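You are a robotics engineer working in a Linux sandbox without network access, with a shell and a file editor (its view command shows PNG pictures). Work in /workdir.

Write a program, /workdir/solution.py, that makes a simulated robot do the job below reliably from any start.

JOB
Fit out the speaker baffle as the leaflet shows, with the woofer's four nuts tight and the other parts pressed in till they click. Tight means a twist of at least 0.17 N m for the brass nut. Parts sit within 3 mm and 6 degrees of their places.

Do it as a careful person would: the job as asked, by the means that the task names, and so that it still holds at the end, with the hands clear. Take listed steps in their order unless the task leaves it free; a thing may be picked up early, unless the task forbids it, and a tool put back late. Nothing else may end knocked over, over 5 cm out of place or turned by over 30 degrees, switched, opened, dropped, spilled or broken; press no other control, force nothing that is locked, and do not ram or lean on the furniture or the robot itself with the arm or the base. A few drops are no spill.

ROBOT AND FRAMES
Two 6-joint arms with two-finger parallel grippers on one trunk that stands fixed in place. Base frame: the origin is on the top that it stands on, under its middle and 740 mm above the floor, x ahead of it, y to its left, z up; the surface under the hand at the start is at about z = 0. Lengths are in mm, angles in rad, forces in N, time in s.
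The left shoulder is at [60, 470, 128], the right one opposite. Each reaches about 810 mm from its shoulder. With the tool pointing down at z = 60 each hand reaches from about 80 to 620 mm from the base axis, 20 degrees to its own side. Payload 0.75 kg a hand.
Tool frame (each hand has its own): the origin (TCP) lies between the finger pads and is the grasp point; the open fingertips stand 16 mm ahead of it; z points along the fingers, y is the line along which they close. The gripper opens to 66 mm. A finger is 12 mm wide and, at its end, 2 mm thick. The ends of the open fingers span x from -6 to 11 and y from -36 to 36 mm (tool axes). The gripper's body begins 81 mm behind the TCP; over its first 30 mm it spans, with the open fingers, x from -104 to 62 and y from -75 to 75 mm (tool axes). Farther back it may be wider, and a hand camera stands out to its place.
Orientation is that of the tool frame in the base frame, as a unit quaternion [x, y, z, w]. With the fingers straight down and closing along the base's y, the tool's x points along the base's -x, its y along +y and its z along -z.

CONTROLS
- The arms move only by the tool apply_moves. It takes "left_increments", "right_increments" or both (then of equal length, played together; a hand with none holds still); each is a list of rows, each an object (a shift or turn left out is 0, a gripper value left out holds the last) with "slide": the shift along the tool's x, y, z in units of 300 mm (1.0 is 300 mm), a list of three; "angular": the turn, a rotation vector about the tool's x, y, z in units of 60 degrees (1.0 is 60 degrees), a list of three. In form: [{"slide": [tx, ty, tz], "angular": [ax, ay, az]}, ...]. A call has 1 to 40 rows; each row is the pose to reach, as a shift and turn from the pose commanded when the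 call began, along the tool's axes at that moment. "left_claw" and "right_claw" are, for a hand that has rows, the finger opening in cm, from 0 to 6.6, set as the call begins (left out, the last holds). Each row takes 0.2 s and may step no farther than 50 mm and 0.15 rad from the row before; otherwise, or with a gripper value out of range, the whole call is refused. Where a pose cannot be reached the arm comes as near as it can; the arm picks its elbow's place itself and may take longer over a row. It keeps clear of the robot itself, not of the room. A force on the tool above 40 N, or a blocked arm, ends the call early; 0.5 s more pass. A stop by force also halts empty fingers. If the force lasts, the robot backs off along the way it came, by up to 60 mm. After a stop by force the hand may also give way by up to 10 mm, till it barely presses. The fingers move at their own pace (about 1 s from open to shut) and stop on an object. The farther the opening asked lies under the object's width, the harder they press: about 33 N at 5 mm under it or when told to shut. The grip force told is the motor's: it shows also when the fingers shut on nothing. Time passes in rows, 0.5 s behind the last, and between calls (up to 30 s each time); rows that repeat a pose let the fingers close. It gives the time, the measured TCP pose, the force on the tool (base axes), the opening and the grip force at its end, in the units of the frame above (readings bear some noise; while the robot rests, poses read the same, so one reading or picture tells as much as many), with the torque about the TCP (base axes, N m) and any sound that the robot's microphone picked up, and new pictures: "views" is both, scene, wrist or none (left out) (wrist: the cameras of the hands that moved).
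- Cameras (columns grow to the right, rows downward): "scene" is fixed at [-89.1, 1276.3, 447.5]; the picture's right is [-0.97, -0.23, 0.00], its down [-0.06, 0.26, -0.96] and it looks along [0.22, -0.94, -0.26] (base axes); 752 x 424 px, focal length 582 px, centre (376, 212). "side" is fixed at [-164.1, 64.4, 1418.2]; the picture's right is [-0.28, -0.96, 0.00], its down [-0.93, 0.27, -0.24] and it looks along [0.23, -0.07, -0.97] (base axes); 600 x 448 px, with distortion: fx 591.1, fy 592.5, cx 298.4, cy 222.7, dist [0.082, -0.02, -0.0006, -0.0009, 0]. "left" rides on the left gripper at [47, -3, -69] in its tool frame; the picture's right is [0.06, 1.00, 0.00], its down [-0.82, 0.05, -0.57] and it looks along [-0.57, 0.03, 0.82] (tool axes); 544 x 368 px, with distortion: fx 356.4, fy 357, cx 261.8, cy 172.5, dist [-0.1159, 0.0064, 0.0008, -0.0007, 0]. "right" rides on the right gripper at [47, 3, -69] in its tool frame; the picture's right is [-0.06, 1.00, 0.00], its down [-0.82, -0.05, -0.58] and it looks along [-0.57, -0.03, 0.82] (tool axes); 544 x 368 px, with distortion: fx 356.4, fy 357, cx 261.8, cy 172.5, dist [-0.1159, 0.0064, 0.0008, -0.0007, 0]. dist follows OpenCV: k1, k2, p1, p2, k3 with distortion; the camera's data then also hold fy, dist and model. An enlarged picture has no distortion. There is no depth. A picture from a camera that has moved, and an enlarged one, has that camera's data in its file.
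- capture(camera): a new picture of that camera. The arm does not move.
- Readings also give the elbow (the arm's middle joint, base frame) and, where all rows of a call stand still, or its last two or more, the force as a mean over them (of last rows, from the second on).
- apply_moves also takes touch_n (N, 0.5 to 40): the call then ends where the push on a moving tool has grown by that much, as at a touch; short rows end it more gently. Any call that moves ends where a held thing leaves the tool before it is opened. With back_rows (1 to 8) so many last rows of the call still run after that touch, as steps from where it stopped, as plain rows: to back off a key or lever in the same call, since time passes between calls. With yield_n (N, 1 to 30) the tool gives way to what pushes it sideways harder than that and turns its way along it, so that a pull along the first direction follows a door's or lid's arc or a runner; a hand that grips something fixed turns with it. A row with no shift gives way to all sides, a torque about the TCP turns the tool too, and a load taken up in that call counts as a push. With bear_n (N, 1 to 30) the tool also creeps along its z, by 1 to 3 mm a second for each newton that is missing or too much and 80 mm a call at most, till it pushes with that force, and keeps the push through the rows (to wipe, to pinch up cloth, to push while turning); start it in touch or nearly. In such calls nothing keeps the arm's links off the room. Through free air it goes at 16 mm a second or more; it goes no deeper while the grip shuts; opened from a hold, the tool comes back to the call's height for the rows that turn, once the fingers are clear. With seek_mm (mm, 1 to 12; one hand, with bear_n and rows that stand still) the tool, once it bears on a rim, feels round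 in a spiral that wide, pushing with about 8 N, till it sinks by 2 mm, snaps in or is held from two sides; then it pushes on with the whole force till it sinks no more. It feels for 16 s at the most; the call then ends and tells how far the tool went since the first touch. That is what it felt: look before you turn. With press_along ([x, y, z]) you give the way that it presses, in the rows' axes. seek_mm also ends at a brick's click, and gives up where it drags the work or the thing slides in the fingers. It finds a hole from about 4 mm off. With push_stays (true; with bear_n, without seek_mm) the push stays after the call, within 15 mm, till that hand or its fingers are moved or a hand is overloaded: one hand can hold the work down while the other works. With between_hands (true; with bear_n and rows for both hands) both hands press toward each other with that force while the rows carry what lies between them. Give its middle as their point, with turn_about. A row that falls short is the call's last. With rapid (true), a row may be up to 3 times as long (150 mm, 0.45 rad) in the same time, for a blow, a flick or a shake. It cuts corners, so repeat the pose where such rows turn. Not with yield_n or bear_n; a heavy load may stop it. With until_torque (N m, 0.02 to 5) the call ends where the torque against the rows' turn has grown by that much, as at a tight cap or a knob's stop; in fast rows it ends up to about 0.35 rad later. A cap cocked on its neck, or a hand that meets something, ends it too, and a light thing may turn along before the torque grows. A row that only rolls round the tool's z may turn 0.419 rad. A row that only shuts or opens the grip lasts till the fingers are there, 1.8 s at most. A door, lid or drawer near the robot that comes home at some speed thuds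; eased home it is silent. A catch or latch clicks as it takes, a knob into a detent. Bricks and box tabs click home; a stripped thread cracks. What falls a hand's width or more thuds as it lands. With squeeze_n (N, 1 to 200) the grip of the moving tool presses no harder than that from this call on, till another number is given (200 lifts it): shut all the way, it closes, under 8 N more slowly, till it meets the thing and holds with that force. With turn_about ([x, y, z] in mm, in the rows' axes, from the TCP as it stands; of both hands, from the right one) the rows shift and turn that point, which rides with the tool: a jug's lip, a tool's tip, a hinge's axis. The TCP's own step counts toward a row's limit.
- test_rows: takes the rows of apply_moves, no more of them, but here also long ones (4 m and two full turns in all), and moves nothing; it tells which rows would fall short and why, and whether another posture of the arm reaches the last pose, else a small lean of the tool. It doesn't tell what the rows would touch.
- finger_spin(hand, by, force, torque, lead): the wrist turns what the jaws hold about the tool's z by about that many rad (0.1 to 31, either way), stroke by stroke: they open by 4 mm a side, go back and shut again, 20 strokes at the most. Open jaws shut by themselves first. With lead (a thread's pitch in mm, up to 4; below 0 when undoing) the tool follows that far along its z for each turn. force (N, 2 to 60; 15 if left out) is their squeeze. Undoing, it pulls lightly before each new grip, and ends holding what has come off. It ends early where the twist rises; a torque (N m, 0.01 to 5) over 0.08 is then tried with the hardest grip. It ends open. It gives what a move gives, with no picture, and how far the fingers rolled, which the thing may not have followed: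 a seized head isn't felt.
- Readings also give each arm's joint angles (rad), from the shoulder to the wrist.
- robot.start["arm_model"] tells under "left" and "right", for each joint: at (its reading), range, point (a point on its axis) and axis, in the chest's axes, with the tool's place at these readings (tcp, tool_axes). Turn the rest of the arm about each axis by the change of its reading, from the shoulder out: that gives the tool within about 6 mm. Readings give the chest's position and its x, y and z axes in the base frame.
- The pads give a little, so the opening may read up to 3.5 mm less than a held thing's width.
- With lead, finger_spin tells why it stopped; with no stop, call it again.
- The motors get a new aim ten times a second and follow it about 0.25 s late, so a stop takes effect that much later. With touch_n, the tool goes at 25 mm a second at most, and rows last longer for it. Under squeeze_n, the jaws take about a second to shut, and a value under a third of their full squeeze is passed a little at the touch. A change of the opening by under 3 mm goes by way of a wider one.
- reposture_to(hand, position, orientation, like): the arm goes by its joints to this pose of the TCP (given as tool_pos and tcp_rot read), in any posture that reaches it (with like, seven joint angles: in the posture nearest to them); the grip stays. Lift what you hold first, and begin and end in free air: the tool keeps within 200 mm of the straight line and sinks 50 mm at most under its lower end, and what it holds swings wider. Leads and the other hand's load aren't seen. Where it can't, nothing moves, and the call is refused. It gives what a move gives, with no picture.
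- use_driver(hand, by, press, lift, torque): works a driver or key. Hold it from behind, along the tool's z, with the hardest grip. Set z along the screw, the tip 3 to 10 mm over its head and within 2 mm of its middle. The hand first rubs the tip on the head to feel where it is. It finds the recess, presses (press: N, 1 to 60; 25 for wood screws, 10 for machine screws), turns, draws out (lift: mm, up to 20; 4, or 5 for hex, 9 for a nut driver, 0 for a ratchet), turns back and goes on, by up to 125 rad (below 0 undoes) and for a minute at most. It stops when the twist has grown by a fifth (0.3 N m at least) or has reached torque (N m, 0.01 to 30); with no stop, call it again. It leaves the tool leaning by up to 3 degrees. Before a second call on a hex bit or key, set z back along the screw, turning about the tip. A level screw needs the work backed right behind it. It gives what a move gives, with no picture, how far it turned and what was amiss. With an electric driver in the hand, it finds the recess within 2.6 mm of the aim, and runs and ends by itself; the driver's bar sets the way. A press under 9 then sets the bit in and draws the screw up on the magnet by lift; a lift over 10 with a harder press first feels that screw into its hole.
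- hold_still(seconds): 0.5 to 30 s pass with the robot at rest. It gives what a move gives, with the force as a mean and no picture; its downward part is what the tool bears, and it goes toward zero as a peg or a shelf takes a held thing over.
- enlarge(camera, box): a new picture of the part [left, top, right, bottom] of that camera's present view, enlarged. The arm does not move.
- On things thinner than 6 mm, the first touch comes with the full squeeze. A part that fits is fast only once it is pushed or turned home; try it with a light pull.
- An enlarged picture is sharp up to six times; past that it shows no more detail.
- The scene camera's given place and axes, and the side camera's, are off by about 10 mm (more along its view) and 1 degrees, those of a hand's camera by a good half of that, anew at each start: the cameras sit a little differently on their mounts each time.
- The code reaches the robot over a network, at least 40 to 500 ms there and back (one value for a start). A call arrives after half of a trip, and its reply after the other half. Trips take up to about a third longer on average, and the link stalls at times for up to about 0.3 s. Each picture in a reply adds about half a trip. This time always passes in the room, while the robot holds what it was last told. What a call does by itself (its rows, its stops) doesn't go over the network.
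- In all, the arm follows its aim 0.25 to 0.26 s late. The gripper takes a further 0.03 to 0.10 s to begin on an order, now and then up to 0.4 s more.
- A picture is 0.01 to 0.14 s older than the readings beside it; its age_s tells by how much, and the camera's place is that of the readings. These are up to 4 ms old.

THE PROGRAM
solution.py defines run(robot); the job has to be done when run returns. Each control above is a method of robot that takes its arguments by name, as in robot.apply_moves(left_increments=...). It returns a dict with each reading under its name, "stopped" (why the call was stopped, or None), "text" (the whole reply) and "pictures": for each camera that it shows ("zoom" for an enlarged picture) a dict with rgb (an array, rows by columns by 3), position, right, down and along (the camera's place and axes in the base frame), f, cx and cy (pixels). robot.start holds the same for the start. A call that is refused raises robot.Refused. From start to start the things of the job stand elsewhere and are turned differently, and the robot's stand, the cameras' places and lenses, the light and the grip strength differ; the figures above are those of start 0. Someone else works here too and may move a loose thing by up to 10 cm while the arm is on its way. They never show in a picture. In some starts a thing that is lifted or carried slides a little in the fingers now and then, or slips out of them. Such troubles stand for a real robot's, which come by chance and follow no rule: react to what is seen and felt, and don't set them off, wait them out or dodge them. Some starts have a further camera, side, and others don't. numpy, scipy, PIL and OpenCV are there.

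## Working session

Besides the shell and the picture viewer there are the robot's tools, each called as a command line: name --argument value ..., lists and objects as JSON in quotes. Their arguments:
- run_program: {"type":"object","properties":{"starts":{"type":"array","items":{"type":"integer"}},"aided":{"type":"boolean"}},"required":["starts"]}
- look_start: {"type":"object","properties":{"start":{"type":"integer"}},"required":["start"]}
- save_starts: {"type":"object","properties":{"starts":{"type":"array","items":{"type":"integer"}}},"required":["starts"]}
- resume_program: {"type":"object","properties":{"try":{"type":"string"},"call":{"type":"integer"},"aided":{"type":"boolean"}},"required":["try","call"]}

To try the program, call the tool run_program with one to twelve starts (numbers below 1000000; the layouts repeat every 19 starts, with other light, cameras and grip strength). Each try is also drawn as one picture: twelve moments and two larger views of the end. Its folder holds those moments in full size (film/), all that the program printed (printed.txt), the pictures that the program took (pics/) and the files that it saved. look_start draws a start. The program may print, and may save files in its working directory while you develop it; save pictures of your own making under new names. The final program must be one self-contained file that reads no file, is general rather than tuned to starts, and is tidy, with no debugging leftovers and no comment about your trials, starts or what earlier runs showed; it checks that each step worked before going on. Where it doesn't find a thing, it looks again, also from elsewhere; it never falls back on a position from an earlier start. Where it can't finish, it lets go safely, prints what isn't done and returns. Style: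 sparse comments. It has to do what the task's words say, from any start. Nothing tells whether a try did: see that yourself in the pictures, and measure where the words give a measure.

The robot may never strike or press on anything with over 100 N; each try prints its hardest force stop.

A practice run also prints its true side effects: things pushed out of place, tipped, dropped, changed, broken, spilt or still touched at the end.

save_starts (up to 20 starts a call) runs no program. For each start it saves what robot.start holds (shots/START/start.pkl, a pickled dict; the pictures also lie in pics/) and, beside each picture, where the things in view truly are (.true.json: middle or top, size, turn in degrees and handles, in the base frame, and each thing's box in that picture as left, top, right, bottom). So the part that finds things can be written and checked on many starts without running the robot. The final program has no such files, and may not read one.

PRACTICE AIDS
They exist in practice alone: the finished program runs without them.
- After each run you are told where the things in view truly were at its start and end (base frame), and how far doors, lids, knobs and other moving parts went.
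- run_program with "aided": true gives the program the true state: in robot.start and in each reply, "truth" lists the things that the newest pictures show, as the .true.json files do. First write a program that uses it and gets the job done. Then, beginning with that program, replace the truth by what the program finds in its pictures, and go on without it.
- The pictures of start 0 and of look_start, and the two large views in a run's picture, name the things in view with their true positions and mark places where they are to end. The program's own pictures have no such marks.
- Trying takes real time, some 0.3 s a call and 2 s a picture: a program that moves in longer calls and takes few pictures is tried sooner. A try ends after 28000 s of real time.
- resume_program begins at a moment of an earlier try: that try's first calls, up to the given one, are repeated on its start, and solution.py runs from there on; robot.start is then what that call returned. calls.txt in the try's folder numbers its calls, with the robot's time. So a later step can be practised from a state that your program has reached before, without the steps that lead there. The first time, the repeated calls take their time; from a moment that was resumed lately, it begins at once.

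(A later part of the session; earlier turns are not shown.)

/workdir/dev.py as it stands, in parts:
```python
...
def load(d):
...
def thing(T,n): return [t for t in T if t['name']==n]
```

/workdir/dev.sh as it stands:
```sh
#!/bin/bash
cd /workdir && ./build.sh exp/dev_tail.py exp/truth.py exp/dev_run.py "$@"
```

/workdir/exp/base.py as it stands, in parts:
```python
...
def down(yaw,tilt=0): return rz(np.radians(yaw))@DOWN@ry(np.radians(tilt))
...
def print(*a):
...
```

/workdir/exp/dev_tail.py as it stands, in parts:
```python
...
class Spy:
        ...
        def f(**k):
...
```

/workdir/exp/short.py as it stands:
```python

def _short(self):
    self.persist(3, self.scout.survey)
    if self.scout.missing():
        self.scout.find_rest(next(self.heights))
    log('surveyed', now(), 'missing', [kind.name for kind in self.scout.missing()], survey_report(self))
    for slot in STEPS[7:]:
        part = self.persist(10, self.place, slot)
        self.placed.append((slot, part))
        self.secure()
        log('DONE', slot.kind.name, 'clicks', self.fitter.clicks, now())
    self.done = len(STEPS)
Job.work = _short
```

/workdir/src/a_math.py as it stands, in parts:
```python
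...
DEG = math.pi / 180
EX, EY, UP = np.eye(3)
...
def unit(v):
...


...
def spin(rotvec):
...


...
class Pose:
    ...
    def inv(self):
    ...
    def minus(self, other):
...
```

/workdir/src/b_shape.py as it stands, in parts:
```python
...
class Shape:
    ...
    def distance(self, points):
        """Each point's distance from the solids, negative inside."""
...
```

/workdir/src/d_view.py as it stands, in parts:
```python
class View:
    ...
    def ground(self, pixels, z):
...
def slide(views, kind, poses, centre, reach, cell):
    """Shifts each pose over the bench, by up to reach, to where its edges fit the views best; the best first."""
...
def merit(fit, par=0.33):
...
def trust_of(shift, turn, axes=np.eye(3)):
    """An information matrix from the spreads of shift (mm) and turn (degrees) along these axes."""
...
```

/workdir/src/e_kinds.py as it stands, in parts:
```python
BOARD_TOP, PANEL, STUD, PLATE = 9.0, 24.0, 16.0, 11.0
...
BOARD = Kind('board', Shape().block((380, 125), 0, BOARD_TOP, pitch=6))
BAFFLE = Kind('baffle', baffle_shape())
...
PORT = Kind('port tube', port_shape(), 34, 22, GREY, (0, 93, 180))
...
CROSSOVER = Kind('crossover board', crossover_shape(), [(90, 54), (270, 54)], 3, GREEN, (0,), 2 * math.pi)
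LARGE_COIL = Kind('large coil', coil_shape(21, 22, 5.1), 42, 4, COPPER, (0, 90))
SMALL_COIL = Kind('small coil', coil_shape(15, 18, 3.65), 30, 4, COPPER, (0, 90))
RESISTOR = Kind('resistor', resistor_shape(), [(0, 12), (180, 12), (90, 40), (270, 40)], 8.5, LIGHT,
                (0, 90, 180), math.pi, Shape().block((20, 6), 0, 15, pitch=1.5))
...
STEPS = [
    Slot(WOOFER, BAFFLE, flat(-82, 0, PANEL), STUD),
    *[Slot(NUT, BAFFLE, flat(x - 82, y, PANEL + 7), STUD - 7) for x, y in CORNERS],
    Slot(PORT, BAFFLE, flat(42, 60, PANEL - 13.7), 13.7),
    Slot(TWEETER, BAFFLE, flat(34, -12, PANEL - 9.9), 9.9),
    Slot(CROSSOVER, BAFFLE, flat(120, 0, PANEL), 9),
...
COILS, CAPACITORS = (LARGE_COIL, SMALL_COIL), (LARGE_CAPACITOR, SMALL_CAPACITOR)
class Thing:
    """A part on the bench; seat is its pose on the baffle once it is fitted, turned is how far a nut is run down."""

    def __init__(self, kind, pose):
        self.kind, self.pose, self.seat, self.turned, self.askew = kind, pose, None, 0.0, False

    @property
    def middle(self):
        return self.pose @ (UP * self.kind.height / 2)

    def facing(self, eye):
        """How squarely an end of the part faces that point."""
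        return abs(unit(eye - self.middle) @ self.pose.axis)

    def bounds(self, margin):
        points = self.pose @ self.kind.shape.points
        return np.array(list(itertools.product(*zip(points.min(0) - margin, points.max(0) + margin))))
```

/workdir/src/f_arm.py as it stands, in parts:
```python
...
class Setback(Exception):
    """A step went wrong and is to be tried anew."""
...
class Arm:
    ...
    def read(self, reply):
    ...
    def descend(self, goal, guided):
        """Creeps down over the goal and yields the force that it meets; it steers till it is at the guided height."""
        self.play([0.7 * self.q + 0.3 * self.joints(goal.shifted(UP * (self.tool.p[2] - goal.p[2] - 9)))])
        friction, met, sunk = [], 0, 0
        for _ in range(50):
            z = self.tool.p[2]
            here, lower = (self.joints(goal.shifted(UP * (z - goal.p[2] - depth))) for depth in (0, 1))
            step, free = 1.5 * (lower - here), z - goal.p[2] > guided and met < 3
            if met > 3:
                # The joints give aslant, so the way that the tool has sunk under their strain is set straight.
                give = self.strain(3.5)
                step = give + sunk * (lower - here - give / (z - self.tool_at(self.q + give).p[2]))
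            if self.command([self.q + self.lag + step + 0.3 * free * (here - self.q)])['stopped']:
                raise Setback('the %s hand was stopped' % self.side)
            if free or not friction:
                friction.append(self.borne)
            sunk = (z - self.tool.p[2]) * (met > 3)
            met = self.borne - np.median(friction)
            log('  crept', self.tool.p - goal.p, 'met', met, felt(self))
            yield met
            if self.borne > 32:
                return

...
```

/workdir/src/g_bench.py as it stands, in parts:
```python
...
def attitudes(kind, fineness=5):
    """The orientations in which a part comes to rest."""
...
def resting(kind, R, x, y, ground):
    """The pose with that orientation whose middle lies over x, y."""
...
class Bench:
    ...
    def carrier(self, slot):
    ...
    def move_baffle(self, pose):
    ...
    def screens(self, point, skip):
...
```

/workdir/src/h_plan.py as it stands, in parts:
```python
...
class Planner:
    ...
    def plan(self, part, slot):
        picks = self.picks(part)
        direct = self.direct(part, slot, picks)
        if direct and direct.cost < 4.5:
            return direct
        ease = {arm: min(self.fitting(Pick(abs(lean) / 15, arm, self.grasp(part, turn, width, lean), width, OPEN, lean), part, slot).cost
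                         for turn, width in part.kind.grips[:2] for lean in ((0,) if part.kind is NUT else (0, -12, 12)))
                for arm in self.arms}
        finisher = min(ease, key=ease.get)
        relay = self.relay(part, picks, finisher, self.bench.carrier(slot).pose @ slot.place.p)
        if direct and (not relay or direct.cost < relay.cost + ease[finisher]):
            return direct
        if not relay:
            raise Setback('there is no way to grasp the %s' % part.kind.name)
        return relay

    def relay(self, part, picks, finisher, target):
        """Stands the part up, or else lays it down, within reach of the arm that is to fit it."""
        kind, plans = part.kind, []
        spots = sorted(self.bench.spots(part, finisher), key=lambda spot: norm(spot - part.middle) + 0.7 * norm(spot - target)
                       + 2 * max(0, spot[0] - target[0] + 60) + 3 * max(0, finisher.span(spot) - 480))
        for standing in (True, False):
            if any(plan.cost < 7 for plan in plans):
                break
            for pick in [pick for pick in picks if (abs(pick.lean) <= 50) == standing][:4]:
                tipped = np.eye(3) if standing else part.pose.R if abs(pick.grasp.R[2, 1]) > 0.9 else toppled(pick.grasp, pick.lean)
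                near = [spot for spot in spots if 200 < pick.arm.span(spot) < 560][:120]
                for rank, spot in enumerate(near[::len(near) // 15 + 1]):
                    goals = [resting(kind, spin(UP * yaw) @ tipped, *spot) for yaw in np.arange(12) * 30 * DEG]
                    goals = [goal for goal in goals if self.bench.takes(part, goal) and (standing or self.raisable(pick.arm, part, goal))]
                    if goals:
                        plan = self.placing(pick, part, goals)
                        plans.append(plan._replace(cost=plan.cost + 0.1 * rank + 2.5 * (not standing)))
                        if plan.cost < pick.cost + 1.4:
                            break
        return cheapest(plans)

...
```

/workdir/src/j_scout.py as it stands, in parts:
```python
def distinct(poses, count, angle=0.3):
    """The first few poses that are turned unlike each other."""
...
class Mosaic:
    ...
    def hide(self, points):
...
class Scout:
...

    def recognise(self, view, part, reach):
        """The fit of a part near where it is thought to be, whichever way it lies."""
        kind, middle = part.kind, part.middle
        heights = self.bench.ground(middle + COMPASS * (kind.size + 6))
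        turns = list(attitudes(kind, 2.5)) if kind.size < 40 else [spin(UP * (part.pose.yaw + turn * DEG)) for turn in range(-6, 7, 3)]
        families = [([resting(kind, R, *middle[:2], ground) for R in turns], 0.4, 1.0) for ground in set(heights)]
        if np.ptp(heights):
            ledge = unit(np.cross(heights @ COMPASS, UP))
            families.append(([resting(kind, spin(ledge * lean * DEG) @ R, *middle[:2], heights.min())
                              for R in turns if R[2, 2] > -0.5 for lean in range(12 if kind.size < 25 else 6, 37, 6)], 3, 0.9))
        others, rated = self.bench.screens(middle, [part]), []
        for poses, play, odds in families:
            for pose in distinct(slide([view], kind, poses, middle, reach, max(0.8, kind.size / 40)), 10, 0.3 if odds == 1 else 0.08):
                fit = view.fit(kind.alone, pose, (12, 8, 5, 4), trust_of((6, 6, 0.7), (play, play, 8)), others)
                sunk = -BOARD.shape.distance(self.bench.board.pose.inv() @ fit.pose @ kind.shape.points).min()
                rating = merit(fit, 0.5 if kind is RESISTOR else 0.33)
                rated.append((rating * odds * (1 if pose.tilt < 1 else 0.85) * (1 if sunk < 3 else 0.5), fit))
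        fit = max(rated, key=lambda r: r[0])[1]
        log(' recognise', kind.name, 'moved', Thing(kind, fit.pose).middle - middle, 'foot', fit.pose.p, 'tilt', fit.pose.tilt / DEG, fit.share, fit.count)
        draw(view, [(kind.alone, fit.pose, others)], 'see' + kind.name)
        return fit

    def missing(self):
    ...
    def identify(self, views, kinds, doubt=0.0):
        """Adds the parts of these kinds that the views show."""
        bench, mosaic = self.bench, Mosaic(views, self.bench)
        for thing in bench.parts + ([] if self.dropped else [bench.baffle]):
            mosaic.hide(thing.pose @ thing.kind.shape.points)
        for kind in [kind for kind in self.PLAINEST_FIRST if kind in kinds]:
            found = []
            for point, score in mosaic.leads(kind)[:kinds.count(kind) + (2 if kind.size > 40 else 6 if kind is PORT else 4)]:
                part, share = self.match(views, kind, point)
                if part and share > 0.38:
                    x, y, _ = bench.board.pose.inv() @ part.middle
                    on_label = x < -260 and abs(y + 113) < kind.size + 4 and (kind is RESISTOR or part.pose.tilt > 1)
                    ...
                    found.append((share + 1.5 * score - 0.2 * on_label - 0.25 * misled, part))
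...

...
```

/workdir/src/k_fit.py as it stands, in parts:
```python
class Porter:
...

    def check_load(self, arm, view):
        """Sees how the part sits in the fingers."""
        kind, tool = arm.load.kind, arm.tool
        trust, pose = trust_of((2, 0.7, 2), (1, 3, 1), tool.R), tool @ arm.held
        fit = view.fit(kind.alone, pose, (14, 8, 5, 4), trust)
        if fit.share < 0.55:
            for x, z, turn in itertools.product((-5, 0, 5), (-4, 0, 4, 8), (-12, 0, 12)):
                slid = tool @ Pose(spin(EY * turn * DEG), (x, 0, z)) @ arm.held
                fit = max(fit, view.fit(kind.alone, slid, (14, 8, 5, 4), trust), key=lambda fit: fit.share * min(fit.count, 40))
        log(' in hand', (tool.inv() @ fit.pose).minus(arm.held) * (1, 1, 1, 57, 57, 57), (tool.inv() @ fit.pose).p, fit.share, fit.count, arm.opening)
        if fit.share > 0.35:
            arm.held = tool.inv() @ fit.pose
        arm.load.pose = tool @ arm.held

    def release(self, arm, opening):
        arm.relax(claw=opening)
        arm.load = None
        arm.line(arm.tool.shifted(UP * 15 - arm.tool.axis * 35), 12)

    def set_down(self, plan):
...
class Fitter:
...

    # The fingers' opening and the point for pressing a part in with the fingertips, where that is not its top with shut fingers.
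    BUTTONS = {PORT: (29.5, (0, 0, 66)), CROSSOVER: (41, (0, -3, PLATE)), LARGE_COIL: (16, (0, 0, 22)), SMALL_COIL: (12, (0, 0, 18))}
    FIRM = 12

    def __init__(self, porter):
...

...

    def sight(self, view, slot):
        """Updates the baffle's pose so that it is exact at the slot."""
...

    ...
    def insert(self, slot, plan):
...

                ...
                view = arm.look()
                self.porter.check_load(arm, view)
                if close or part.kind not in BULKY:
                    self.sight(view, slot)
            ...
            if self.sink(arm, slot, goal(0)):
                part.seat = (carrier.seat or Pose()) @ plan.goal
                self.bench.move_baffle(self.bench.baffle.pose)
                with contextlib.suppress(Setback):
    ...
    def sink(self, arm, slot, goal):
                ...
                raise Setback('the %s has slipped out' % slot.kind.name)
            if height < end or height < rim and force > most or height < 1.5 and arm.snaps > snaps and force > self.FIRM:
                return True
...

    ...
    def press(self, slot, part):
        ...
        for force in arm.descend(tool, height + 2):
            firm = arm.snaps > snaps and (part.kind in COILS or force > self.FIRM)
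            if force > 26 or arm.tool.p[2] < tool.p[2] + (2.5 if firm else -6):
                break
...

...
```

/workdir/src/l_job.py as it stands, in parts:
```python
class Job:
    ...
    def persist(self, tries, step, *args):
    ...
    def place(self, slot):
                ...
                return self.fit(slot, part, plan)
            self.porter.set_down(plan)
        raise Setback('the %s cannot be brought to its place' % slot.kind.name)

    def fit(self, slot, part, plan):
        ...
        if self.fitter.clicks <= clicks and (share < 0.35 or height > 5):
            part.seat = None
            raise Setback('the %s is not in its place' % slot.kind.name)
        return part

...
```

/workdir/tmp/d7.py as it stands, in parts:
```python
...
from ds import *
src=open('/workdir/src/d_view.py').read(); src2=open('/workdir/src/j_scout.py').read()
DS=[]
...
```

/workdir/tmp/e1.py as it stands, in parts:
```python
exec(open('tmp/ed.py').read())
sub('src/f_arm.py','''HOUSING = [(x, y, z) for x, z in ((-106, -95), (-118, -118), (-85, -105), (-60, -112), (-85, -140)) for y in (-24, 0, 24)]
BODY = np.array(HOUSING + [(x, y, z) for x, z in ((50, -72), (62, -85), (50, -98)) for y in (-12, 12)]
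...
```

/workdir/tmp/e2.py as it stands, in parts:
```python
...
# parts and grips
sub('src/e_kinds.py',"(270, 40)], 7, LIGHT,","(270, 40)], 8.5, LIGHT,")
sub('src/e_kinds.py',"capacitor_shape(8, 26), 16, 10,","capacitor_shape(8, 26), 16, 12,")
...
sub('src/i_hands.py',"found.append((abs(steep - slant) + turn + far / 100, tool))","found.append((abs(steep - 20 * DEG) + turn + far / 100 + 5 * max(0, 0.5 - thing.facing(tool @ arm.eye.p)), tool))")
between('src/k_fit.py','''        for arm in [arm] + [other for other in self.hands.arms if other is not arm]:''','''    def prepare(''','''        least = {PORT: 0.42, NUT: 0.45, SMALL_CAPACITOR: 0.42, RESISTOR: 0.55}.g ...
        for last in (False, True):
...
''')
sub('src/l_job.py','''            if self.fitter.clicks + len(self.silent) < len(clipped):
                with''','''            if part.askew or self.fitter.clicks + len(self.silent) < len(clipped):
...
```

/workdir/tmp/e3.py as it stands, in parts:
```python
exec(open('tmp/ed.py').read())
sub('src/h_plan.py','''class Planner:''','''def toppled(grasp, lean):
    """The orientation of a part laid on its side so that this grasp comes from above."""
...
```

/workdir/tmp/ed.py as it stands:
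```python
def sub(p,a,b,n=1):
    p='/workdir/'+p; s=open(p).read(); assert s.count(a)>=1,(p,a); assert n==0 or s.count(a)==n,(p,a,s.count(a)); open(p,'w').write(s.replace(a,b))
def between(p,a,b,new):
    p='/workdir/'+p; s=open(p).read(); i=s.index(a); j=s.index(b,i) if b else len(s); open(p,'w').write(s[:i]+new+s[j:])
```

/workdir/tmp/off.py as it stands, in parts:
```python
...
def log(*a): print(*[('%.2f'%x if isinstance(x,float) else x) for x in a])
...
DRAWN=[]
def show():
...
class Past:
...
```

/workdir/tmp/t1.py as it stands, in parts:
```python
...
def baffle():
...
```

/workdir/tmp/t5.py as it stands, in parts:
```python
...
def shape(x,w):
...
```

View /workdir/tmp/v.png

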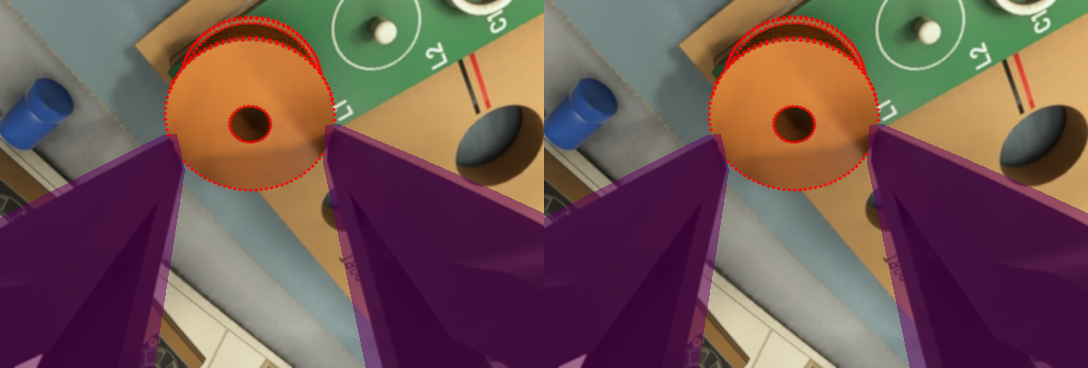

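```bash
cd /workdir; cp -r src /tmp/src_bak7; cat > tmp/e4.py <<'E'
exec(open('/workdir/tmp/ed.py').read())
between('src/j_scout.py','    def recognise(self','        log(\' recognise\'','''    def recognise(self, view, part, reach):
        """The fit of a part near where it is thought to be: flat on any side, across a ledge, or perched on the baffle."""
        kind, middle = part.kind, part.middle
        heights = self.bench.ground(middle + COMPASS * (kind.size + 6))
        turns = list(attitudes(kind, 2.5)) if kind.size < 40 else [spin(UP * (part.pose.yaw + turn * DEG)) for turn in range(-6, 7, 3)]
        families = [([resting(kind, R, *middle[:2], ground) for R in turns], 0.7, 0.4, 1.0) for ground in set(heights)]
        if np.ptp(heights):
            ledge = unit(np.cross(heights @ COMPASS, UP))
            families.append(([resting(kind, spin(ledge * lean * DEG) @ R, *middle[:2], heights.min())
                              for R in turns if R[2, 2] > -0.5 for lean in range(12 if kind.size < 25 else 6, 37, 6)], 0.7, 3, 0.9))
        if heights[-1] > BOARD_TOP:
            families += [([resting(kind, spin(way * lean * DEG) @ part.pose.R, *middle[:2], heights[-1] + up)
                           for way in COMPASS for lean in (10, 22, 34)], 3, 4, 0.8) for up in (1, 8, 15)]
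        others, rated = self.bench.screens(middle, [part]), []
        for poses, rise, play, odds in families:
            for pose in distinct(slide([view], kind, poses, middle, reach, max(0.8, kind.size / 40)), 10, 0.3 if odds == 1 else 0.08):
                fit = view.fit(kind.alone, pose, (12, 8, 5, 4), trust_of((6, 6, rise), (play, play, 8)), others)
                sunk = -BOARD.shape.distance(self.bench.board.pose.inv() @ fit.pose @ kind.shape.points).min()
                rating = merit(fit, 0.5 if kind is RESISTOR else 0.33)
                rated.append((rating * odds * (1 if pose.tilt < 1 else 0.85) * (1 if sunk < 3 else 0.5), fit))
        fit = max(rated, key=lambda r: r[0])[1]
''')
between('src/k_fit.py','    def check_load','    def release','''    def check_load(self, arm, view):
        """Sees how the part sits in the fingers; tells whether it shows there."""
        kind, tool = arm.load.kind, arm.tool
        trust, pose = trust_of((2, 0.7, 2), (1, 3, 1), tool.R), tool @ arm.held
        fit = view.fit(kind.alone, pose, (14, 8, 5, 4), trust)
        for enough, n in ((0.55, 1), (0.46, 2)):
            if fit.share < enough:
                for x, z, turn in itertools.product(range(-n, n + 1), range(-1, 2 * n + 1), range(-n, n + 1)):
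                    slid = tool @ Pose(spin(EY * turn * 14 * DEG), (5 * x, 0, 4 * z)) @ arm.held
                    fit = max(fit, view.fit(kind.alone, slid, (14, 8, 5, 4), trust), key=lambda fit: fit.share * min(fit.count, 40))
        log(' in hand', (tool.inv() @ fit.pose).minus(arm.held) * (1, 1, 1, 57, 57, 57), (tool.inv() @ fit.pose).p, fit.share, fit.count, arm.opening)
        if fit.share > 0.38:
            arm.held = tool.inv() @ fit.pose
        arm.load.pose = tool @ arm.held
        return fit.share > 0.38

''')
sub('src/k_fit.py','''                self.porter.check_load(arm, view)
                if close or''','''                if not self.porter.check_load(arm, view):
                    raise Setback('the %s does not show in the fingers' % part.kind.name)
                if close or''')
sub('src/f_arm.py','met = self.borne - np.median(friction)','met = self.borne - min(np.median(friction), 4.5)')
sub('src/l_job.py','''            part.seat = None
''','''            part.seat, self.scout.dropped = None, True
''')
sub('src/j_scout.py','''        for thing in bench.parts + ([] if self.dropped else [bench.baffle]):
            mosaic.hide(thing.pose @ thing.kind.shape.points)
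''','''        for thing in bench.parts + [bench.baffle]:
            if not self.dropped or thing.kind not in (BAFFLE, CROSSOVER):
                mosaic.hide(thing.pose @ thing.kind.shape.points)
''')
E
python3 tmp/e4.py; cat > tmp/h2.py <<'E'
exec(open('/workdir/tmp/off.py').read())
P=Past('026_start40'); b=P.job.bench
x=Thing(CROSSOVER,Pose()); x.seat=STEPS[7].place; b.parts.append(x); b.move_baffle(b.baffle.pose)
for i in (132,136):
    arm,view=P.view(i); P.job.fitter.sight(view,STEPS[8]); DRAWN.pop()
    c=Thing(LARGE_COIL,x.pose@STEPS[8].place); t=time.time(); f=P.job.scout.recognise(view,c,20); print(time.time()-t, Thing(LARGE_COIL,f.pose).middle, c.middle)
show()
E
python3 tmp/h2.py
```

```text
 carrier [-0.2  1.7  1.8] yaw -89.55 z 10.77 0.64 394 0.50 192
 recognise large coil moved [-4.8 -8.6  9.6] foot [333.7 -90.8  57.1] tilt 32.43 0.83 199
1.9390342235565186 [330.8 -96.   66.4] [335.6 -87.4  56.8]
 carrier [ 0.1 -0.1 -0.3] yaw -89.56 z 10.49 0.59 342 0.52 197
 recognise large coil moved [-4.8 -8.7  9.8] foot [333.8 -91.   57.1] tilt 32.81 0.77 216
1.9741370677947998 [330.9 -96.2  66.3] [335.7 -87.5  56.5]
```

View /workdir/tmp/v.png

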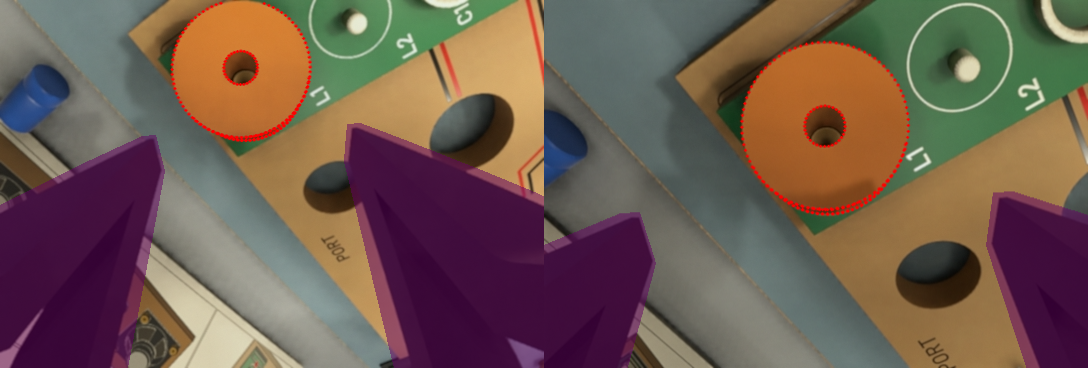

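```bash
cd /workdir; cat > tmp/e5.py <<'E'
exec(open('/workdir/tmp/ed.py').read())
sub('src/k_fit.py','''    BUTTONS = {PORT: (29.5, (0, 0, 66)), CROSSOVER: (41, (0, -3, PLATE)), LARGE_COIL: (16, (0, 0, 22)), SMALL_COIL: (12, (0, 0, 18))}
    FIRM = 12
''','''    BUTTONS = {PORT: (29.5, (0, 0, 66)), CROSSOVER: (41, (0, -3, PLATE)), LARGE_COIL: (0, (0, -14, 22)), SMALL_COIL: (12, (0, 0, 18))}
''')
sub('src/k_fit.py','''part.seat = (carrier.seat or Pose()) @ plan.goal
''','''part.seat = (carrier.seat or Pose()) @ (plan.goal if part.kind.period else slot.place)
''')
sub('src/k_fit.py','height < 1.5 and arm.snaps > snaps and force > self.FIRM','height < 1.5 and self.home(slot.kind, arm.snaps > snaps, force)')
sub('src/k_fit.py','''            firm = arm.snaps > snaps and (part.kind in COILS or force > self.FIRM)
            if force > 26 or arm.tool.p[2] < tool.p[2] + (2.5 if firm else -6):''','''            if force > 26 or arm.tool.p[2] < tool.p[2] + (2.5 if self.home(part.kind, arm.snaps > snaps, force) else -6):''')
sub('src/k_fit.py','''    def sight(self, view, slot):''','''    @staticmethod
    def home(kind, clicked, force):
        """Whether to stop pressing; a firm push near an end of the crossover board would lever it off."""
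        return clicked and (kind in COILS or kind is RESISTOR or force > 12)

    def sight(self, view, slot):''')
sub('src/e_kinds.py','''    """A part on the bench; seat is its pose on the baffle once it is fitted, turned is how far a nut is run down."""

    def __init__(self, kind, pose):
        self.kind, self.pose, self.seat, self.turned, self.askew = kind, pose, None, 0.0, False
''','''    """A part on the bench; seat is its pose on the baffle once it is fitted, turned is how far a nut is run down,
    moves is how often it has been set down elsewhere."""

    def __init__(self, kind, pose):
        self.kind, self.pose, self.seat = kind, pose, None
        self.turned, self.moves, self.askew = 0.0, 0, False
''')
sub('src/h_plan.py','direct.cost < relay.cost + ease[finisher]','direct.cost < relay.cost + ease[finisher] + 2 * part.moves')
sub('src/h_plan.py','0.1 * rank + 2.5 * (not standing)','0.1 * rank + 2.5 * (1 + part.moves) * (not standing)')
sub('src/l_job.py','''            self.porter.set_down(plan)
''','''            self.porter.set_down(plan)
            part.moves += 1
''')
sub('src/l_job.py','self.persist(10, self.place, slot)','self.persist(12, self.place, slot)')
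E
python3 tmp/e5.py; grep -av crept runs/026_start55/out.txt | cut -c1-200 | grep -a -A12 -E "relay.*t (79|80|81|82|83)[0-9]\." | tail -5; grep -a -E "^small capacitor" runs/026_start55/out.txt | tail -4;  ./dev.sh exp/short.py
```

```text
 before grasp [-0.7 -1.  -0.1 -0.1  0.1 -0.2] 0.53 125 T[209, -638, 8] tilt 90 yaw -42
 gripped 25.20 of 25.20 [-0.4 -0.1  0.3] F[ 1.8 -2.5  0.5] Mz -0.01 w 25.2/21 t 863 
 in hand [-1.5  0.6  0.9 -0.2 11.9  0.8] [ 1.7 13.2 12.4] 0.53 67 25.20
 set down [-1.1  0.7 -1.3] F[ 3.7 -2.7 -0.5] Mz 0.04 w 25.2/22 t 868 
 recognise small capacitor moved [-1.9  2.6 -0.4] foot [ 223.3 -627.4    6.3] tilt 89.52 0.76 145
small capacitor right relay 6.99 lean 89.46 to [ 226.1 -630.5    8. ] tilt 89.46 t 1078.60
small capacitor right relay 7.01 lean 89.48 to [ 226.  -630.4    8. ] tilt 89.48 t 1102.30
small capacitor right relay 6.99 lean 50.00 to [ 218.  -640.2    0. ] tilt 0.00 t 1128.20
small capacitor right final 1.17 lean 0.00 to [  0. -48.  11.] tilt 0.00 t 1159.00
2058 solution.py
```

run_program --starts '[40,55,44,45,50]' --aided true

```text
start 40: the program ran to its end; ended at 620 s after 478 calls; force stops 0; side effects: none; picture: runs/027_start40/film.png
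truly, at the start (base frame, mm): speaker baffle middle [265.0, 30.0, 29.0], turned -90.0 degrees; woofer middle [325.0, 295.0, 38.0], turned -86.0 degrees; brass nut middle [128.0, 54.0, 9.0], turned 87.0 degrees; brass nut middle [269.0, 431.0, 9.0], turned -26.0 degrees; brass nut middle [84.0, 348.0, 9.0], turned 20.0 degrees; brass nut middle [230.0, 386.0, 18.0], turned -118.0 degrees; tweeter middle [363.0, -265.0, 25.0], turned -90.0 degrees; port tube middle [315.0, -325.0, 42.0], turned -90.0 degrees; crossover board middle [292.0, -190.0, 22.0], turned -90.0 degrees; large coil middle [238.0, -364.0, 16.0], turned 42.0 degrees; small coil middle [253.0, -257.0, 18.0], turned -128.0 degrees; large capacitor middle [435.0, -135.0, 11.0], turned 91.0 degrees; small capacitor middle [10.0, -306.0, 13.0], turned 118.0 degrees; resistor middle [162.0, -369.0, 6.0], turned -152.0 degrees; speaker board middle [280.0, 30.0, 5.0], turned -90.0 degrees; speaker leaflet middle [556.0, -5.0, 133.0], turned -90.0 degrees
truly, at the end (base frame, mm): speaker baffle middle [263.0, 29.0, 29.0], turned -90.0 degrees; woofer middle [325.0, 295.0, 38.0], turned -86.0 degrees; brass nut middle [128.0, 54.0, 9.0], turned 87.0 degrees; brass nut middle [269.0, 431.0, 9.0], turned -26.0 degrees; brass nut middle [84.0, 348.0, 9.0], turned 20.0 degrees; brass nut middle [230.0, 386.0, 18.0], turned -118.0 degrees; tweeter middle [363.0, -265.0, 25.0], turned -90.0 degrees; port tube middle [315.0, -325.0, 42.0], turned -90.0 degrees; crossover board middle [264.0, -90.0, 46.0], turned -90.0 degrees; large coil middle [328.0, -90.0, 56.0], turned -2.0 degrees; small coil middle [282.0, -90.0, 54.0], turned -134.0 degrees; large capacitor middle [245.0, -90.0, 62.0], turned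 -27.0 degrees; small capacitor middle [216.0, -90.0, 58.0], turned 41.0 degrees; resistor middle [96.0, -91.0, 6.0], turned 88.0 degrees; red t-shirt middle [488.0, 518.0, 50.0]; blue t-shirt middle [495.0, -464.0, 60.0]
No click was heard from: resistor.

start 55: the program ran to its end; ended at 465 s after 393 calls; force stops 1, the hardest at 47 N; side effects: none; picture: runs/027_start55/film.png
truly, at the start (base frame, mm): speaker baffle middle [315.0, -220.0, 29.0], turned -90.0 degrees; woofer middle [345.0, 54.0, 38.0], turned -178.0 degrees; brass nut middle [137.0, -208.0, 9.0], turned -100.0 degrees; brass nut middle [103.0, 161.0, 9.0], turned -83.0 degrees; brass nut middle [282.0, 236.0, 9.0], turned 90.0 degrees; brass nut middle [237.0, 63.0, 18.0], turned -76.0 degrees; tweeter middle [413.0, -515.0, 25.0], turned -90.0 degrees; port tube middle [251.0, -708.0, 33.0], turned 49.0 degrees; crossover board middle [342.0, -440.0, 22.0], turned -90.0 degrees; large coil middle [305.0, -516.0, 20.0], turned -12.0 degrees; small coil middle [97.0, -584.0, 9.0], turned 15.0 degrees; large capacitor middle [339.0, -578.0, 26.0], turned -14.0 degrees; small capacitor middle [186.0, -542.0, 8.0], turned -98.0 degrees; resistor middle [295.0, -580.0, 17.0], turned 87.0 degrees; red t-shirt middle [538.0, 268.0, 50.0]; laundry tub middle [535.0, 273.0, 40.0], turned -90.0 degrees
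truly, at the end (base frame, mm): speaker baffle middle [315.0, -220.0, 29.0], turned -90.0 degrees; woofer middle [345.0, 54.0, 38.0], turned -178.0 degrees; brass nut middle [137.0, -208.0, 9.0], turned -100.0 degrees; brass nut middle [103.0, 161.0, 9.0], turned -83.0 degrees; brass nut middle [282.0, 236.0, 9.0], turned 90.0 degrees; brass nut middle [237.0, 63.0, 18.0], turned -76.0 degrees; tweeter middle [413.0, -515.0, 25.0], turned -90.0 degrees; port tube middle [251.0, -708.0, 33.0], turned 49.0 degrees; crossover board middle [315.0, -339.0, 46.0], turned -90.0 degrees; large coil middle [379.0, -339.0, 56.0], turned 33.0 degrees; small coil middle [333.0, -339.0, 54.0], turned 92.0 degrees; large capacitor middle [296.0, -339.0, 62.0], turned 79.0 degrees; small capacitor middle [267.0, -339.0, 58.0], turned -121.0 degrees; resistor middle [240.0, -339.0, 52.0], turned -90.0 degrees; speaker board middle [330.0, -220.0, 5.0], turned -90.0 degrees; red t-shirt middle [538.0, 268.0, 50.0]
The baffle is fitted out.

start 44: the program ran to its end; ended at 528 s after 383 calls; force stops 0; side effects: none; picture: runs/027_start44/film.png
truly, at the start (base frame, mm): speaker baffle middle [315.0, 80.0, 29.0], turned -90.0 degrees; woofer middle [375.0, 345.0, 38.0], turned -86.0 degrees; brass nut middle [452.0, 225.0, 18.0], turned -29.0 degrees; brass nut middle [143.0, 160.0, 9.0], turned -64.0 degrees; brass nut middle [215.0, 419.0, 18.0], turned -2.0 degrees; brass nut middle [102.0, 360.0, 9.0], turned 102.0 degrees; tweeter middle [337.0, -235.0, 25.0], turned 75.0 degrees; port tube middle [327.0, -324.0, 33.0], turned -137.0 degrees; crossover board middle [342.0, -140.0, 22.0], turned -90.0 degrees; large coil middle [255.0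, -347.0, 11.0], turned 119.0 degrees; small coil middle [153.0, -271.0, 9.0], turned -26.0 degrees; large capacitor middle [448.0, -70.0, 26.0], turned -167.0 degrees; small capacitor middle [254.0, -283.0, 22.0], turned -31.0 degrees; resistor middle [124.0, -363.0, 8.0], turned -179.0 degrees; speaker board middle [330.0, 80.0, 5.0], turned -90.0 degrees; speaker leaflet middle [591.0, 114.0, 133.0], turned -89.0 degrees
truly, at the end (base frame, mm): speaker baffle middle [315.0, 80.0, 29.0], turned -90.0 degrees; woofer middle [375.0, 345.0, 38.0], turned -86.0 degrees; brass nut middle [452.0, 225.0, 18.0], turned -29.0 degrees; brass nut middle [143.0, 160.0, 9.0], turned -64.0 degrees; brass nut middle [215.0, 419.0, 18.0], turned -2.0 degrees; brass nut middle [102.0, 360.0, 9.0], turned 102.0 degrees; tweeter middle [337.0, -235.0, 25.0], turned 75.0 degrees; port tube middle [327.0, -324.0, 33.0], turned -137.0 degrees; crossover board middle [315.0, -39.0, 46.0], turned -90.0 degrees; large coil middle [379.0, -39.0, 56.0], turned 135.0 degrees; small coil middle [333.0, -39.0, 54.0], turned -67.0 degrees; large capacitor middle [296.0, -39.0, 62.0], turned 147.0 degrees; small capacitor middle [267.0, -39.0, 58.0], turned -45.0 degrees; resistor middle [240.0, -39.0, 52.0], turned -90.0 degrees; blue t-shirt middle [545.0, -414.0, 60.0]; red t-shirt middle [538.0, 568.0, 50.0]
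The baffle is fitted out.

start 45: the program ran to its end; ended at 408 s after 304 calls; force stops 0; side effects: none; picture: runs/027_start45/film.png
truly, at the start (base frame, mm): speaker baffle middle [315.0, -20.0, 29.0], turned -90.0 degrees; woofer middle [375.0, 245.0, 38.0], turned -86.0 degrees; brass nut middle [467.0, 30.0, 9.0], turned 39.0 degrees; brass nut middle [172.0, 261.0, 9.0], turned -127.0 degrees; brass nut middle [146.0, 317.0, 9.0], turned -111.0 degrees; brass nut middle [312.0, 389.0, 9.0], turned -134.0 degrees; tweeter middle [413.0, -315.0, 25.0], turned -90.0 degrees; port tube middle [224.0, -477.0, 18.0], turned -172.0 degrees; crossover board middle [342.0, -240.0, 22.0], turned -90.0 degrees; large coil middle [338.0, -351.0, 20.0], turned -123.0 degrees; small coil middle [287.0, -414.0, 13.0], turned -167.0 degrees; large capacitor middle [399.0, -383.0, 26.0], turned 17.0 degrees; small capacitor middle [213.0, -355.0, 22.0], turned 162.0 degrees; resistor middle [165.0, -126.0, 8.0], turned -161.0 degrees; red t-shirt middle [538.0, 468.0, 50.0]; blue t-shirt middle [545.0, -514.0, 60.0]
truly, at the end (base frame, mm): speaker baffle middle [315.0, -20.0, 29.0], turned -90.0 degrees; woofer middle [375.0, 245.0, 38.0], turned -86.0 degrees; brass nut middle [467.0, 30.0, 9.0], turned 39.0 degrees; brass nut middle [172.0, 261.0, 9.0], turned -127.0 degrees; brass nut middle [146.0, 317.0, 9.0], turned -111.0 degrees; brass nut middle [312.0, 389.0, 9.0], turned -134.0 degrees; tweeter middle [413.0, -315.0, 25.0], turned -90.0 degrees; port tube middle [224.0, -477.0, 18.0], turned -172.0 degrees; crossover board middle [315.0, -139.0, 46.0], turned -90.0 degrees; large coil middle [379.0, -139.0, 56.0],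 turned -96.0 degrees; small coil middle [333.0, -139.0, 54.0], turned 138.0 degrees; large capacitor middle [296.0, -139.0, 62.0], turned -48.0 degrees; small capacitor middle [267.0, -139.0, 58.0], turned 154.0 degrees; resistor middle [240.0, -139.0, 52.0], turned -90.0 degrees; red t-shirt middle [538.0, 468.0, 50.0]; blue t-shirt middle [545.0, -514.0, 60.0]
The baffle is fitted out.

start 50: the program ran to its end; ended at 432 s after 338 calls; force stops 0; side effects: none; picture: runs/027_start50/film.png
truly, at the start (base frame, mm): speaker baffle middle [265.0, -170.0, 29.0], turned -90.0 degrees; woofer middle [325.0, 95.0, 38.0], turned -86.0 degrees; brass nut middle [210.0, 30.0, 18.0], turned -90.0 degrees; brass nut middle [178.0, 185.0, 18.0], turned -75.0 degrees; brass nut middle [234.0, 234.0, 9.0], turned 21.0 degrees; brass nut middle [71.0, 181.0, 9.0], turned -145.0 degrees; tweeter middle [363.0, -465.0, 25.0], turned -90.0 degrees; port tube middle [317.0, -543.0, 42.0], turned -1.0 degrees; crossover board middle [292.0, -390.0, 22.0], turned -90.0 degrees; large coil middle [292.0, -460.0, 20.0], turned -90.0 degrees; small coil middle [103.0, -613.0, 9.0], turned -62.0 degrees; large capacitor middle [220.0, -578.0, 17.0], turned 175.0 degrees; small capacitor middle [208.0, -634.0, 13.0], turned -27.0 degrees; resistor middle [232.0, -525.0, 17.0], turned -179.0 degrees; red t-shirt middle [488.0, 318.0, 50.0]; laundry tub middle [485.0, 323.0, 40.0], turned -90.0 degrees
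truly, at the end (base frame, mm): speaker baffle middle [265.0, -170.0, 29.0], turned -90.0 degrees; woofer middle [325.0, 95.0, 38.0], turned -86.0 degrees; brass nut middle [210.0, 30.0, 18.0], turned -90.0 degrees; brass nut middle [178.0, 185.0, 18.0], turned -75.0 degrees; brass nut middle [234.0, 234.0, 9.0], turned 21.0 degrees; brass nut middle [71.0, 181.0, 9.0], turned -145.0 degrees; tweeter middle [363.0, -465.0, 25.0], turned -90.0 degrees; port tube middle [317.0, -543.0, 42.0], turned -1.0 degrees; crossover board middle [265.0, -289.0, 46.0], turned -90.0 degrees; large coil middle [329.0, -289.0, 56.0], turned -62.0 degrees; small coil middle [283.0, -289.0, 54.0], turned 46.0 degrees; large capacitor middle [246.0, -289.0, 62.0], turned -117.0 degrees; small capacitor middle [217.0, -289.0, 58.0], turned 53.0 degrees; resistor middle [190.0, -289.0, 52.0], turned -90.0 degrees; red t-shirt middle [488.0, 318.0, 50.0]; laundry tub middle [485.0, 323.0, 40.0], turned -90.0 degrees
The baffle is fitted out.
```

```bash
cd /workdir; python3 tmp/ev.py runs/027_start*; grep -av crept runs/027_start40/out.txt | cut -c1-240 | sed -n '/DONE crossover/,/DONE small cap/p'; grep -a -B8 -A3 SETBACK runs/027_start55/out.txt runs/027_start44/out.txt -h | cut -c1-330
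```

```text
027_start40 s@91(F15) [xo] POP@123(F1) s@127(F0) [large_coil] [large_coil] s@138(F8) [small_coil] [small_coil] s@178(F8) s@242(F4) POP@243(F14) s@250(F15) POP@251(F-3) [resistor] [resistor] [xo] [resistor] [xo] [small_coil] POP@343(F25) [large_coil] [xo] s@374(F10) s@412(F10) [small_cap] s@473(F9) [large_cap]
027_start44 s@96(F6) [xo] SNAP+POP@126(F2) [large_coil] [large_coil] [xo] s@165(F9) [small_coil] [small_coil] s@212(F6) s@264(F4) POP@265(F0) [resistor] [resistor] [xo] s@297(F11) s@328(F11) [small_cap] s@378(F10) [large_cap]
027_start45 s@105(F5) [xo] [large_coil] [large_coil] SNAP+POP@151(F13) [xo] s@166(F9) [small_coil] [small_coil] s@212(F10) s@236(F4) [resistor] s@269(F10) [small_cap] s@299(F9) [large_cap]
027_start50 s@133(F7) [xo] [large_coil] [large_coil] s@177(F10) [small_coil] [small_coil] s@229(F4) s@267(F3) [resistor] s@299(F8) [small_cap] s@332(F8) [large_cap]
027_start55 s@111(F13) [xo] [large_coil] [large_coil] s@152(F10) [small_coil] [small_coil] s@236(F5) [resistor] [resistor] s@277(F2) s@359(F8) [small_cap] s@388(F8) [large_cap]
DONE crossover board clicks 1 158.40
 recognise large coil moved [-1.8  1.1  4.6] foot [ 249.1 -360.4    7.3] tilt 18.56 0.85 184
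  truth T[238, -364, 16] tilt 16 yaw 42 163.40
large coil right final 2.49 lean 0.00 to [ 0.  63.5 11. ] tilt 0.00 t 163.40
 before grasp [-0.   0.  -0.3 -0.9  0.2  1.9] 0.70 273 T[238, -364, 16] tilt 16 yaw 42
 gripped 41.70 of 42 [ 0.4 -1.2 -0.7] F[ 3.3 -0.1  1.3] Mz 0.10 w 41.7/20 t 174 
 in hand [ 0.6  0.2  0.1 -0.4  1.4  0. ] [ 4.   0.2 20.1] 0.75 231 41.70
 carrier [-0.1  0.   0.2] yaw -89.61 z 10.52 0.77 231 0.77 117
 in hand [ 0.1 -0.  -0.1  0.   0.1 -0. ] [ 4.1  0.2 20. ] 0.74 231 41.70
 carrier [-0.1  0.1  0. ] yaw -89.62 z 10.57 0.74 214 0.73 113
 hover [ 1.   0.3 23.1] [ 0.6 -0.4 -0.1] F[5.2 5.9 0. ] Mz -0.01 w 41.7/20 t 180 
 carrier [-0.1 -0.1 -0. ] yaw -89.65 z 10.55 0.76 537 0.78 105
 review [0.1 0.5 0.5] tilt 0.40 0.76 260 T[329, -89, 56] tilt 0 yaw -3 T[265, 30, 29] tilt 0 yaw -90
 carrier [ 0.2 -0.   0. ] yaw -89.49 z 10.55 0.76 556 0.79 140
 review [-0.1  0.4  0.2] tilt 0.19 0.77 231 T[329, -89, 56] tilt 0 yaw -3 T[265, 30, 29] tilt 0 yaw -90
DONE large coil clicks 2 208.30
 recognise small coil moved [-1.2  0.2  2.7] foot [ 262.9 -256.4   10.2] tilt 0.21 0.80 207
  truth T[253, -257, 18] tilt 0 yaw -128 211.60
small coil right final 1.81 lean 0.00 to [ 0.  17.9 11. ] tilt 0.00 t 211.60
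 before grasp [ 0.1 -0.   0.1  0.  -0.1 -0. ] 0.80 206 T[253, -257, 18] tilt 0 yaw -128
 gripped 28.40 of 30 [-0.5  0.9  0.5] F[-0.3  1.   6.1] Mz -0.01 w 28.4/20 t 217 
 in hand [-0.5  0.  -0.   0.5  0.4 -0. ] [ 1.3  0.  19.2] 0.68 144 28.30
 carrier [-0.2  0.6  0.4] yaw -89.52 z 10.98 0.79 249 0.83 102
 in hand [-0.  0.  0.  0.  0. -0.] [ 1.3  0.  19.2] 0.66 144 28.30
 carrier [ 0.2 -0.1  0. ] yaw -89.46 z 11.02 0.76 248 0.85 95
 hover [ 2.7  0.2 24.3] [-0.3 -0.   0.2] F[0.9 1.5 2.8] Mz 0.03 w 28.3/20 t 222 
 carrier [-0.3  0.  -0.2] yaw -89.43 z 10.84 0.73 642 0.83 122
 review [0.3 0.2 2.1] tilt 0.20 0.81 204 T[283, -89, 55] tilt 0 yaw -134 T[265, 30, 29] tilt 0 yaw -90
 carrier [ 0.5 -0.8  0.5] yaw -89.83 z 11.37 0.73 755 0.77 178
 review [-0.2  0.1  1.5] tilt 0.39 0.78 202 T[283, -89, 55] tilt 0 yaw -134 T[265, 30, 29] tilt 0 yaw -90
DONE small coil clicks 3 248.00
 recognise resistor moved [ 0.7 -0.1 -4.8] foot [ 170.5 -363.4    6. ] tilt 89.97 0.66 132
  truth T[162, -369, 6] tilt 90 yaw -152 253.70
resistor right relay 9.71 lean 89.97 to [ 122.4 -251.2    6. ] tilt 89.97 t 253.70
 before grasp [-0.4  0.8  0.2  0.  -0.1  0.5] 0.85 101 T[162, -369, 6] tilt 90 yaw -152
 gripped 14.00 of 15 [-0.6 -1.1 -0.1] F[2.9 2.4 0. ] Mz -0.06 w 14.0/20 t 267 
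 in hand [-2.1  0.   2.2  0.1 -5.9 -0.1] [-7.9  7.5 12.1] 0.65 65 14.00
 set down [ 0.5 -0.4 -0.9] F[-0.9 -5.1  0.1] Mz 0.00 w 14.0/20 t 274 
 recognise resistor moved [0.6 0.1 1.4] foot [ 123.5 -251.5    6.5] tilt 90.23 0.71 132
  truth T[121, -253, 6] tilt 90 yaw -92 281.20
resistor right relay 6.36 lean 40.00 to [ 129.9 -251.3    0. ] tilt 0.00 t 281.20
 before grasp [-2.7 -0.9 -0.3  0.1  0.1 -0.4] 0.68 175 T[121, -253, 6] tilt 90 yaw -92
 gripped 39.10 of 40 [-0.1 -0.3  0.3] F[ 5.6 -0.6  6.1] Mz 0.07 w 39.1/19 t 295 
 in hand [ 0.1  0.2  1.1 -0.1  4.7  0.1] [-1.9  0.2 23.1] 0.66 138 39.10
 set down [-0.2  0.3 -1.7] F[ 3.9  3.9 12.2] Mz 0.09 w 39.1/20 t 305 
 recognise resistor moved [0.8 1.1 1.5] foot [ 130.6 -249.9   -0.3] tilt 0.34 0.71 163
  truth T[121, -250, 8] tilt 0 yaw 119 313.10
resistor right final 1.79 lean 0.00 to [  0.  -75.1  11. ] tilt 0.00 t 313.10
 before grasp [-0.3  0.4  0.4 -0.1  0.  -0.2] 0.70 192 T[121, -250, 8] tilt 0 yaw 119
 gripped 11.10 of 12 [-0.5  0.6 -0. ] F[-0.3  1.7  8.3] Mz -0.03 w 11.1/20 t 318 
 in hand [ 1.1  0.3 -1.4 -0.   0.6  0.4] [ 2.4  0.3 22.9] 0.68 120 11.10
 carrier [-0.1  0.6 -1.5] yaw -89.71 z 9.86 0.73 491 0.76 269
 in hand [ 0.1  0.1 -0.6  0.  -0.7 -0.1] [ 2.5  0.3 22.3] 0.70 120 11.10
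 carrier [ 0.3 -0.2 -0.1] yaw -89.63 z 9.72 0.76 493 0.76 313
 hover [ 1.4  3.3 23.1] [-1.2  0.5 -0.3] F[0.5 1.3 2.1] Mz -0.02 w 11.1/20 t 324 
  sought [-1.3 -1.5  1.2] F[  8.5 -12.8  10.6] Mz 0.01 w 11.1/20 t 355 the right tool went since the first touch: [-1.0, -1.1, -0.7]
 carrier [-1.5 -0.9  0. ] yaw -89.61 z 9.77 0.70 636 0.78 296
 review [-0.9  0.8 -6.5] tilt 0.41 0.46 128 T[96, -91, 6] tilt 90 yaw 88 T[263, 29, 29] tilt 0 yaw -90
 carrier [-0.1 -0.   0.2] yaw -89.43 z 9.96 0.68 799 0.79 333
 review [-2.1  0.8 -0.9] tilt 0.57 0.42 144 T[96, -91, 6] tilt 90 yaw 88 T[263, 29, 29] tilt 0 yaw -90
 carrier [ 0.6 -0.4  0.3] yaw -89.19 z 10.21 0.72 717 0.73 93
 review [-0.5 -0.2 -0.1] tilt 0.12 0.88 192 T[264, -90, 46] tilt 0 yaw -90 T[263, 29, 29] tilt 0 yaw -90
 carrier [-0.3  0.7 -0.5] yaw -89.46 z 9.67 0.69 804 0.80 334
 review [-0.9  0.4 -3.6] tilt 0.84 0.36 144 T[96, -91, 6] tilt 90 yaw 88 T[263, 29, 29] tilt 0 yaw -90
 carrier [ 0.3 -0.2  0.7] yaw -89.33 z 10.38 0.71 723 0.75 93
 review [-0.5 -0.3 -0.2] tilt 0.03 0.88 193 T[264, -90, 46] tilt 0 yaw -90 T[263, 29, 29] tilt 0 yaw -90
 carrier [-0.6  0.   0.4] yaw -89.31 z 10.77 0.74 780 0.83 203
 review [ 0.3 -0.2  1.2] tilt 0.28 0.78 201 T[282, -90, 54] tilt 0 yaw -134 T[263, 29, 29] tilt 0 yaw -90
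 carrier [ 0.1 -0.3 -0.2] yaw -89.24 z 10.61 0.76 639 0.82 113
 review [-0.   0.5  0.2] tilt 0.13 0.74 230 T[328, -90, 56] tilt 0 yaw -2 T[263, 29, 29] tilt 0 yaw -90
 carrier [ 0.5  0.1 -0.5] yaw -89.20 z 10.06 0.73 736 0.77 94
 review [-0.5 -0.3  0.1] tilt 0.13 0.88 205 T[264, -90, 46] tilt 0 yaw -90 T[263, 29, 29] tilt 0 yaw -90
DONE resistor clicks 3 481.60
 recognise small capacitor moved [-1.2  0.9 -0.4] foot [  20.  -306.2   -0.8] tilt 0.31 0.69 145
  truth T[10, -306, 13] tilt 0 yaw 118 487.90
small capacitor right final 1.38 lean 0.00 to [  0. -48.  11.] tilt 0.00 t 487.90
 before grasp [ 0.1  0.1 -0.4  0.  -0.1 -0. ] 0.71 142 T[10, -306, 13] tilt 0 yaw 118
 gripped 14.50 of 16 [ 0.8 -1.1 -0.4] F[ 0.7 -2.8 -0.7] Mz 0.01 w 14.5/20 t 497 
 in hand [-0.2  0.2 -1.7 -0.3 -0.6 -0. ] [ 2.9  0.2 26.4] 0.70 76 14.50
 carrier [-0.5  0.8  0.6] yaw -89.37 z 10.64 0.62 513 0.82 166
 in hand [-0.2 -0.   0.3 -0.1  0.1 -0. ] [ 2.7  0.2 26.7] 0.73 76 14.50
 carrier [ 0.1 -0.1  0. ] yaw -89.60 z 10.68 0.60 455 0.79 159
 hover [ 1.5  4.2 23. ] [-0.8  0.2  0.4] F[0.3 1.2 2.2] Mz 0.04 w 14.5/20 t 503 
 carrier [-0.3 -0.  -0.4] yaw -89.47 z 10.33 0.65 837 0.83 241
 review [-0.2  0.4 -0.2] tilt 1.13 0.74 115 T[216, -90, 58] tilt 0 yaw 41 T[263, 29, 29] tilt 0 yaw -90
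DONE small capacitor clicks 4 519.40
  crept [-0.1 -0.3 -0.9] met 12.40 F[-0.8 -1.8 14.5] Mz 0.01 w 14.6/32 t 456 
 carrier [-0.3  0.  -0.5] yaw -89.34 z 10.04 0.73 724 0.78 224
 review [-0.2  0.6 -0.8] tilt 2.08 0.79 114 T[267, -39, 58] tilt 2 yaw -45 T[315, 80, 29] tilt 0 yaw -90
DONE small capacitor clicks 5 459.40
 recognise large capacitor moved [-0.8 -0.4  0.3] foot [447.1 -66.6   9.1] tilt 0.33 0.79 196
  truth T[448, -70, 26] tilt 0 yaw -167 463.30
large capacitor right final 2.39 lean 0.00 to [  0. -19.  11.] tilt 0.00 t 463.30
 before grasp [ 0.5 -0.3  0.2  0.  -0.1 -0. ] 0.79 193 T[448, -70, 26] tilt 0 yaw -167
SETBACK the hand does not get down to the large capacitor 476.30 
 recognise large capacitor moved [-0.4  0.6 -0.4] foot [447.1 -66.2   9. ] tilt 0.35 0.74 196
  truth T[448, -70, 26] tilt 0 yaw -167 484.00
large capacitor right final 2.47 lean 0.00 to [  0. -19.  11.] tilt 0.00 t 484.00
```

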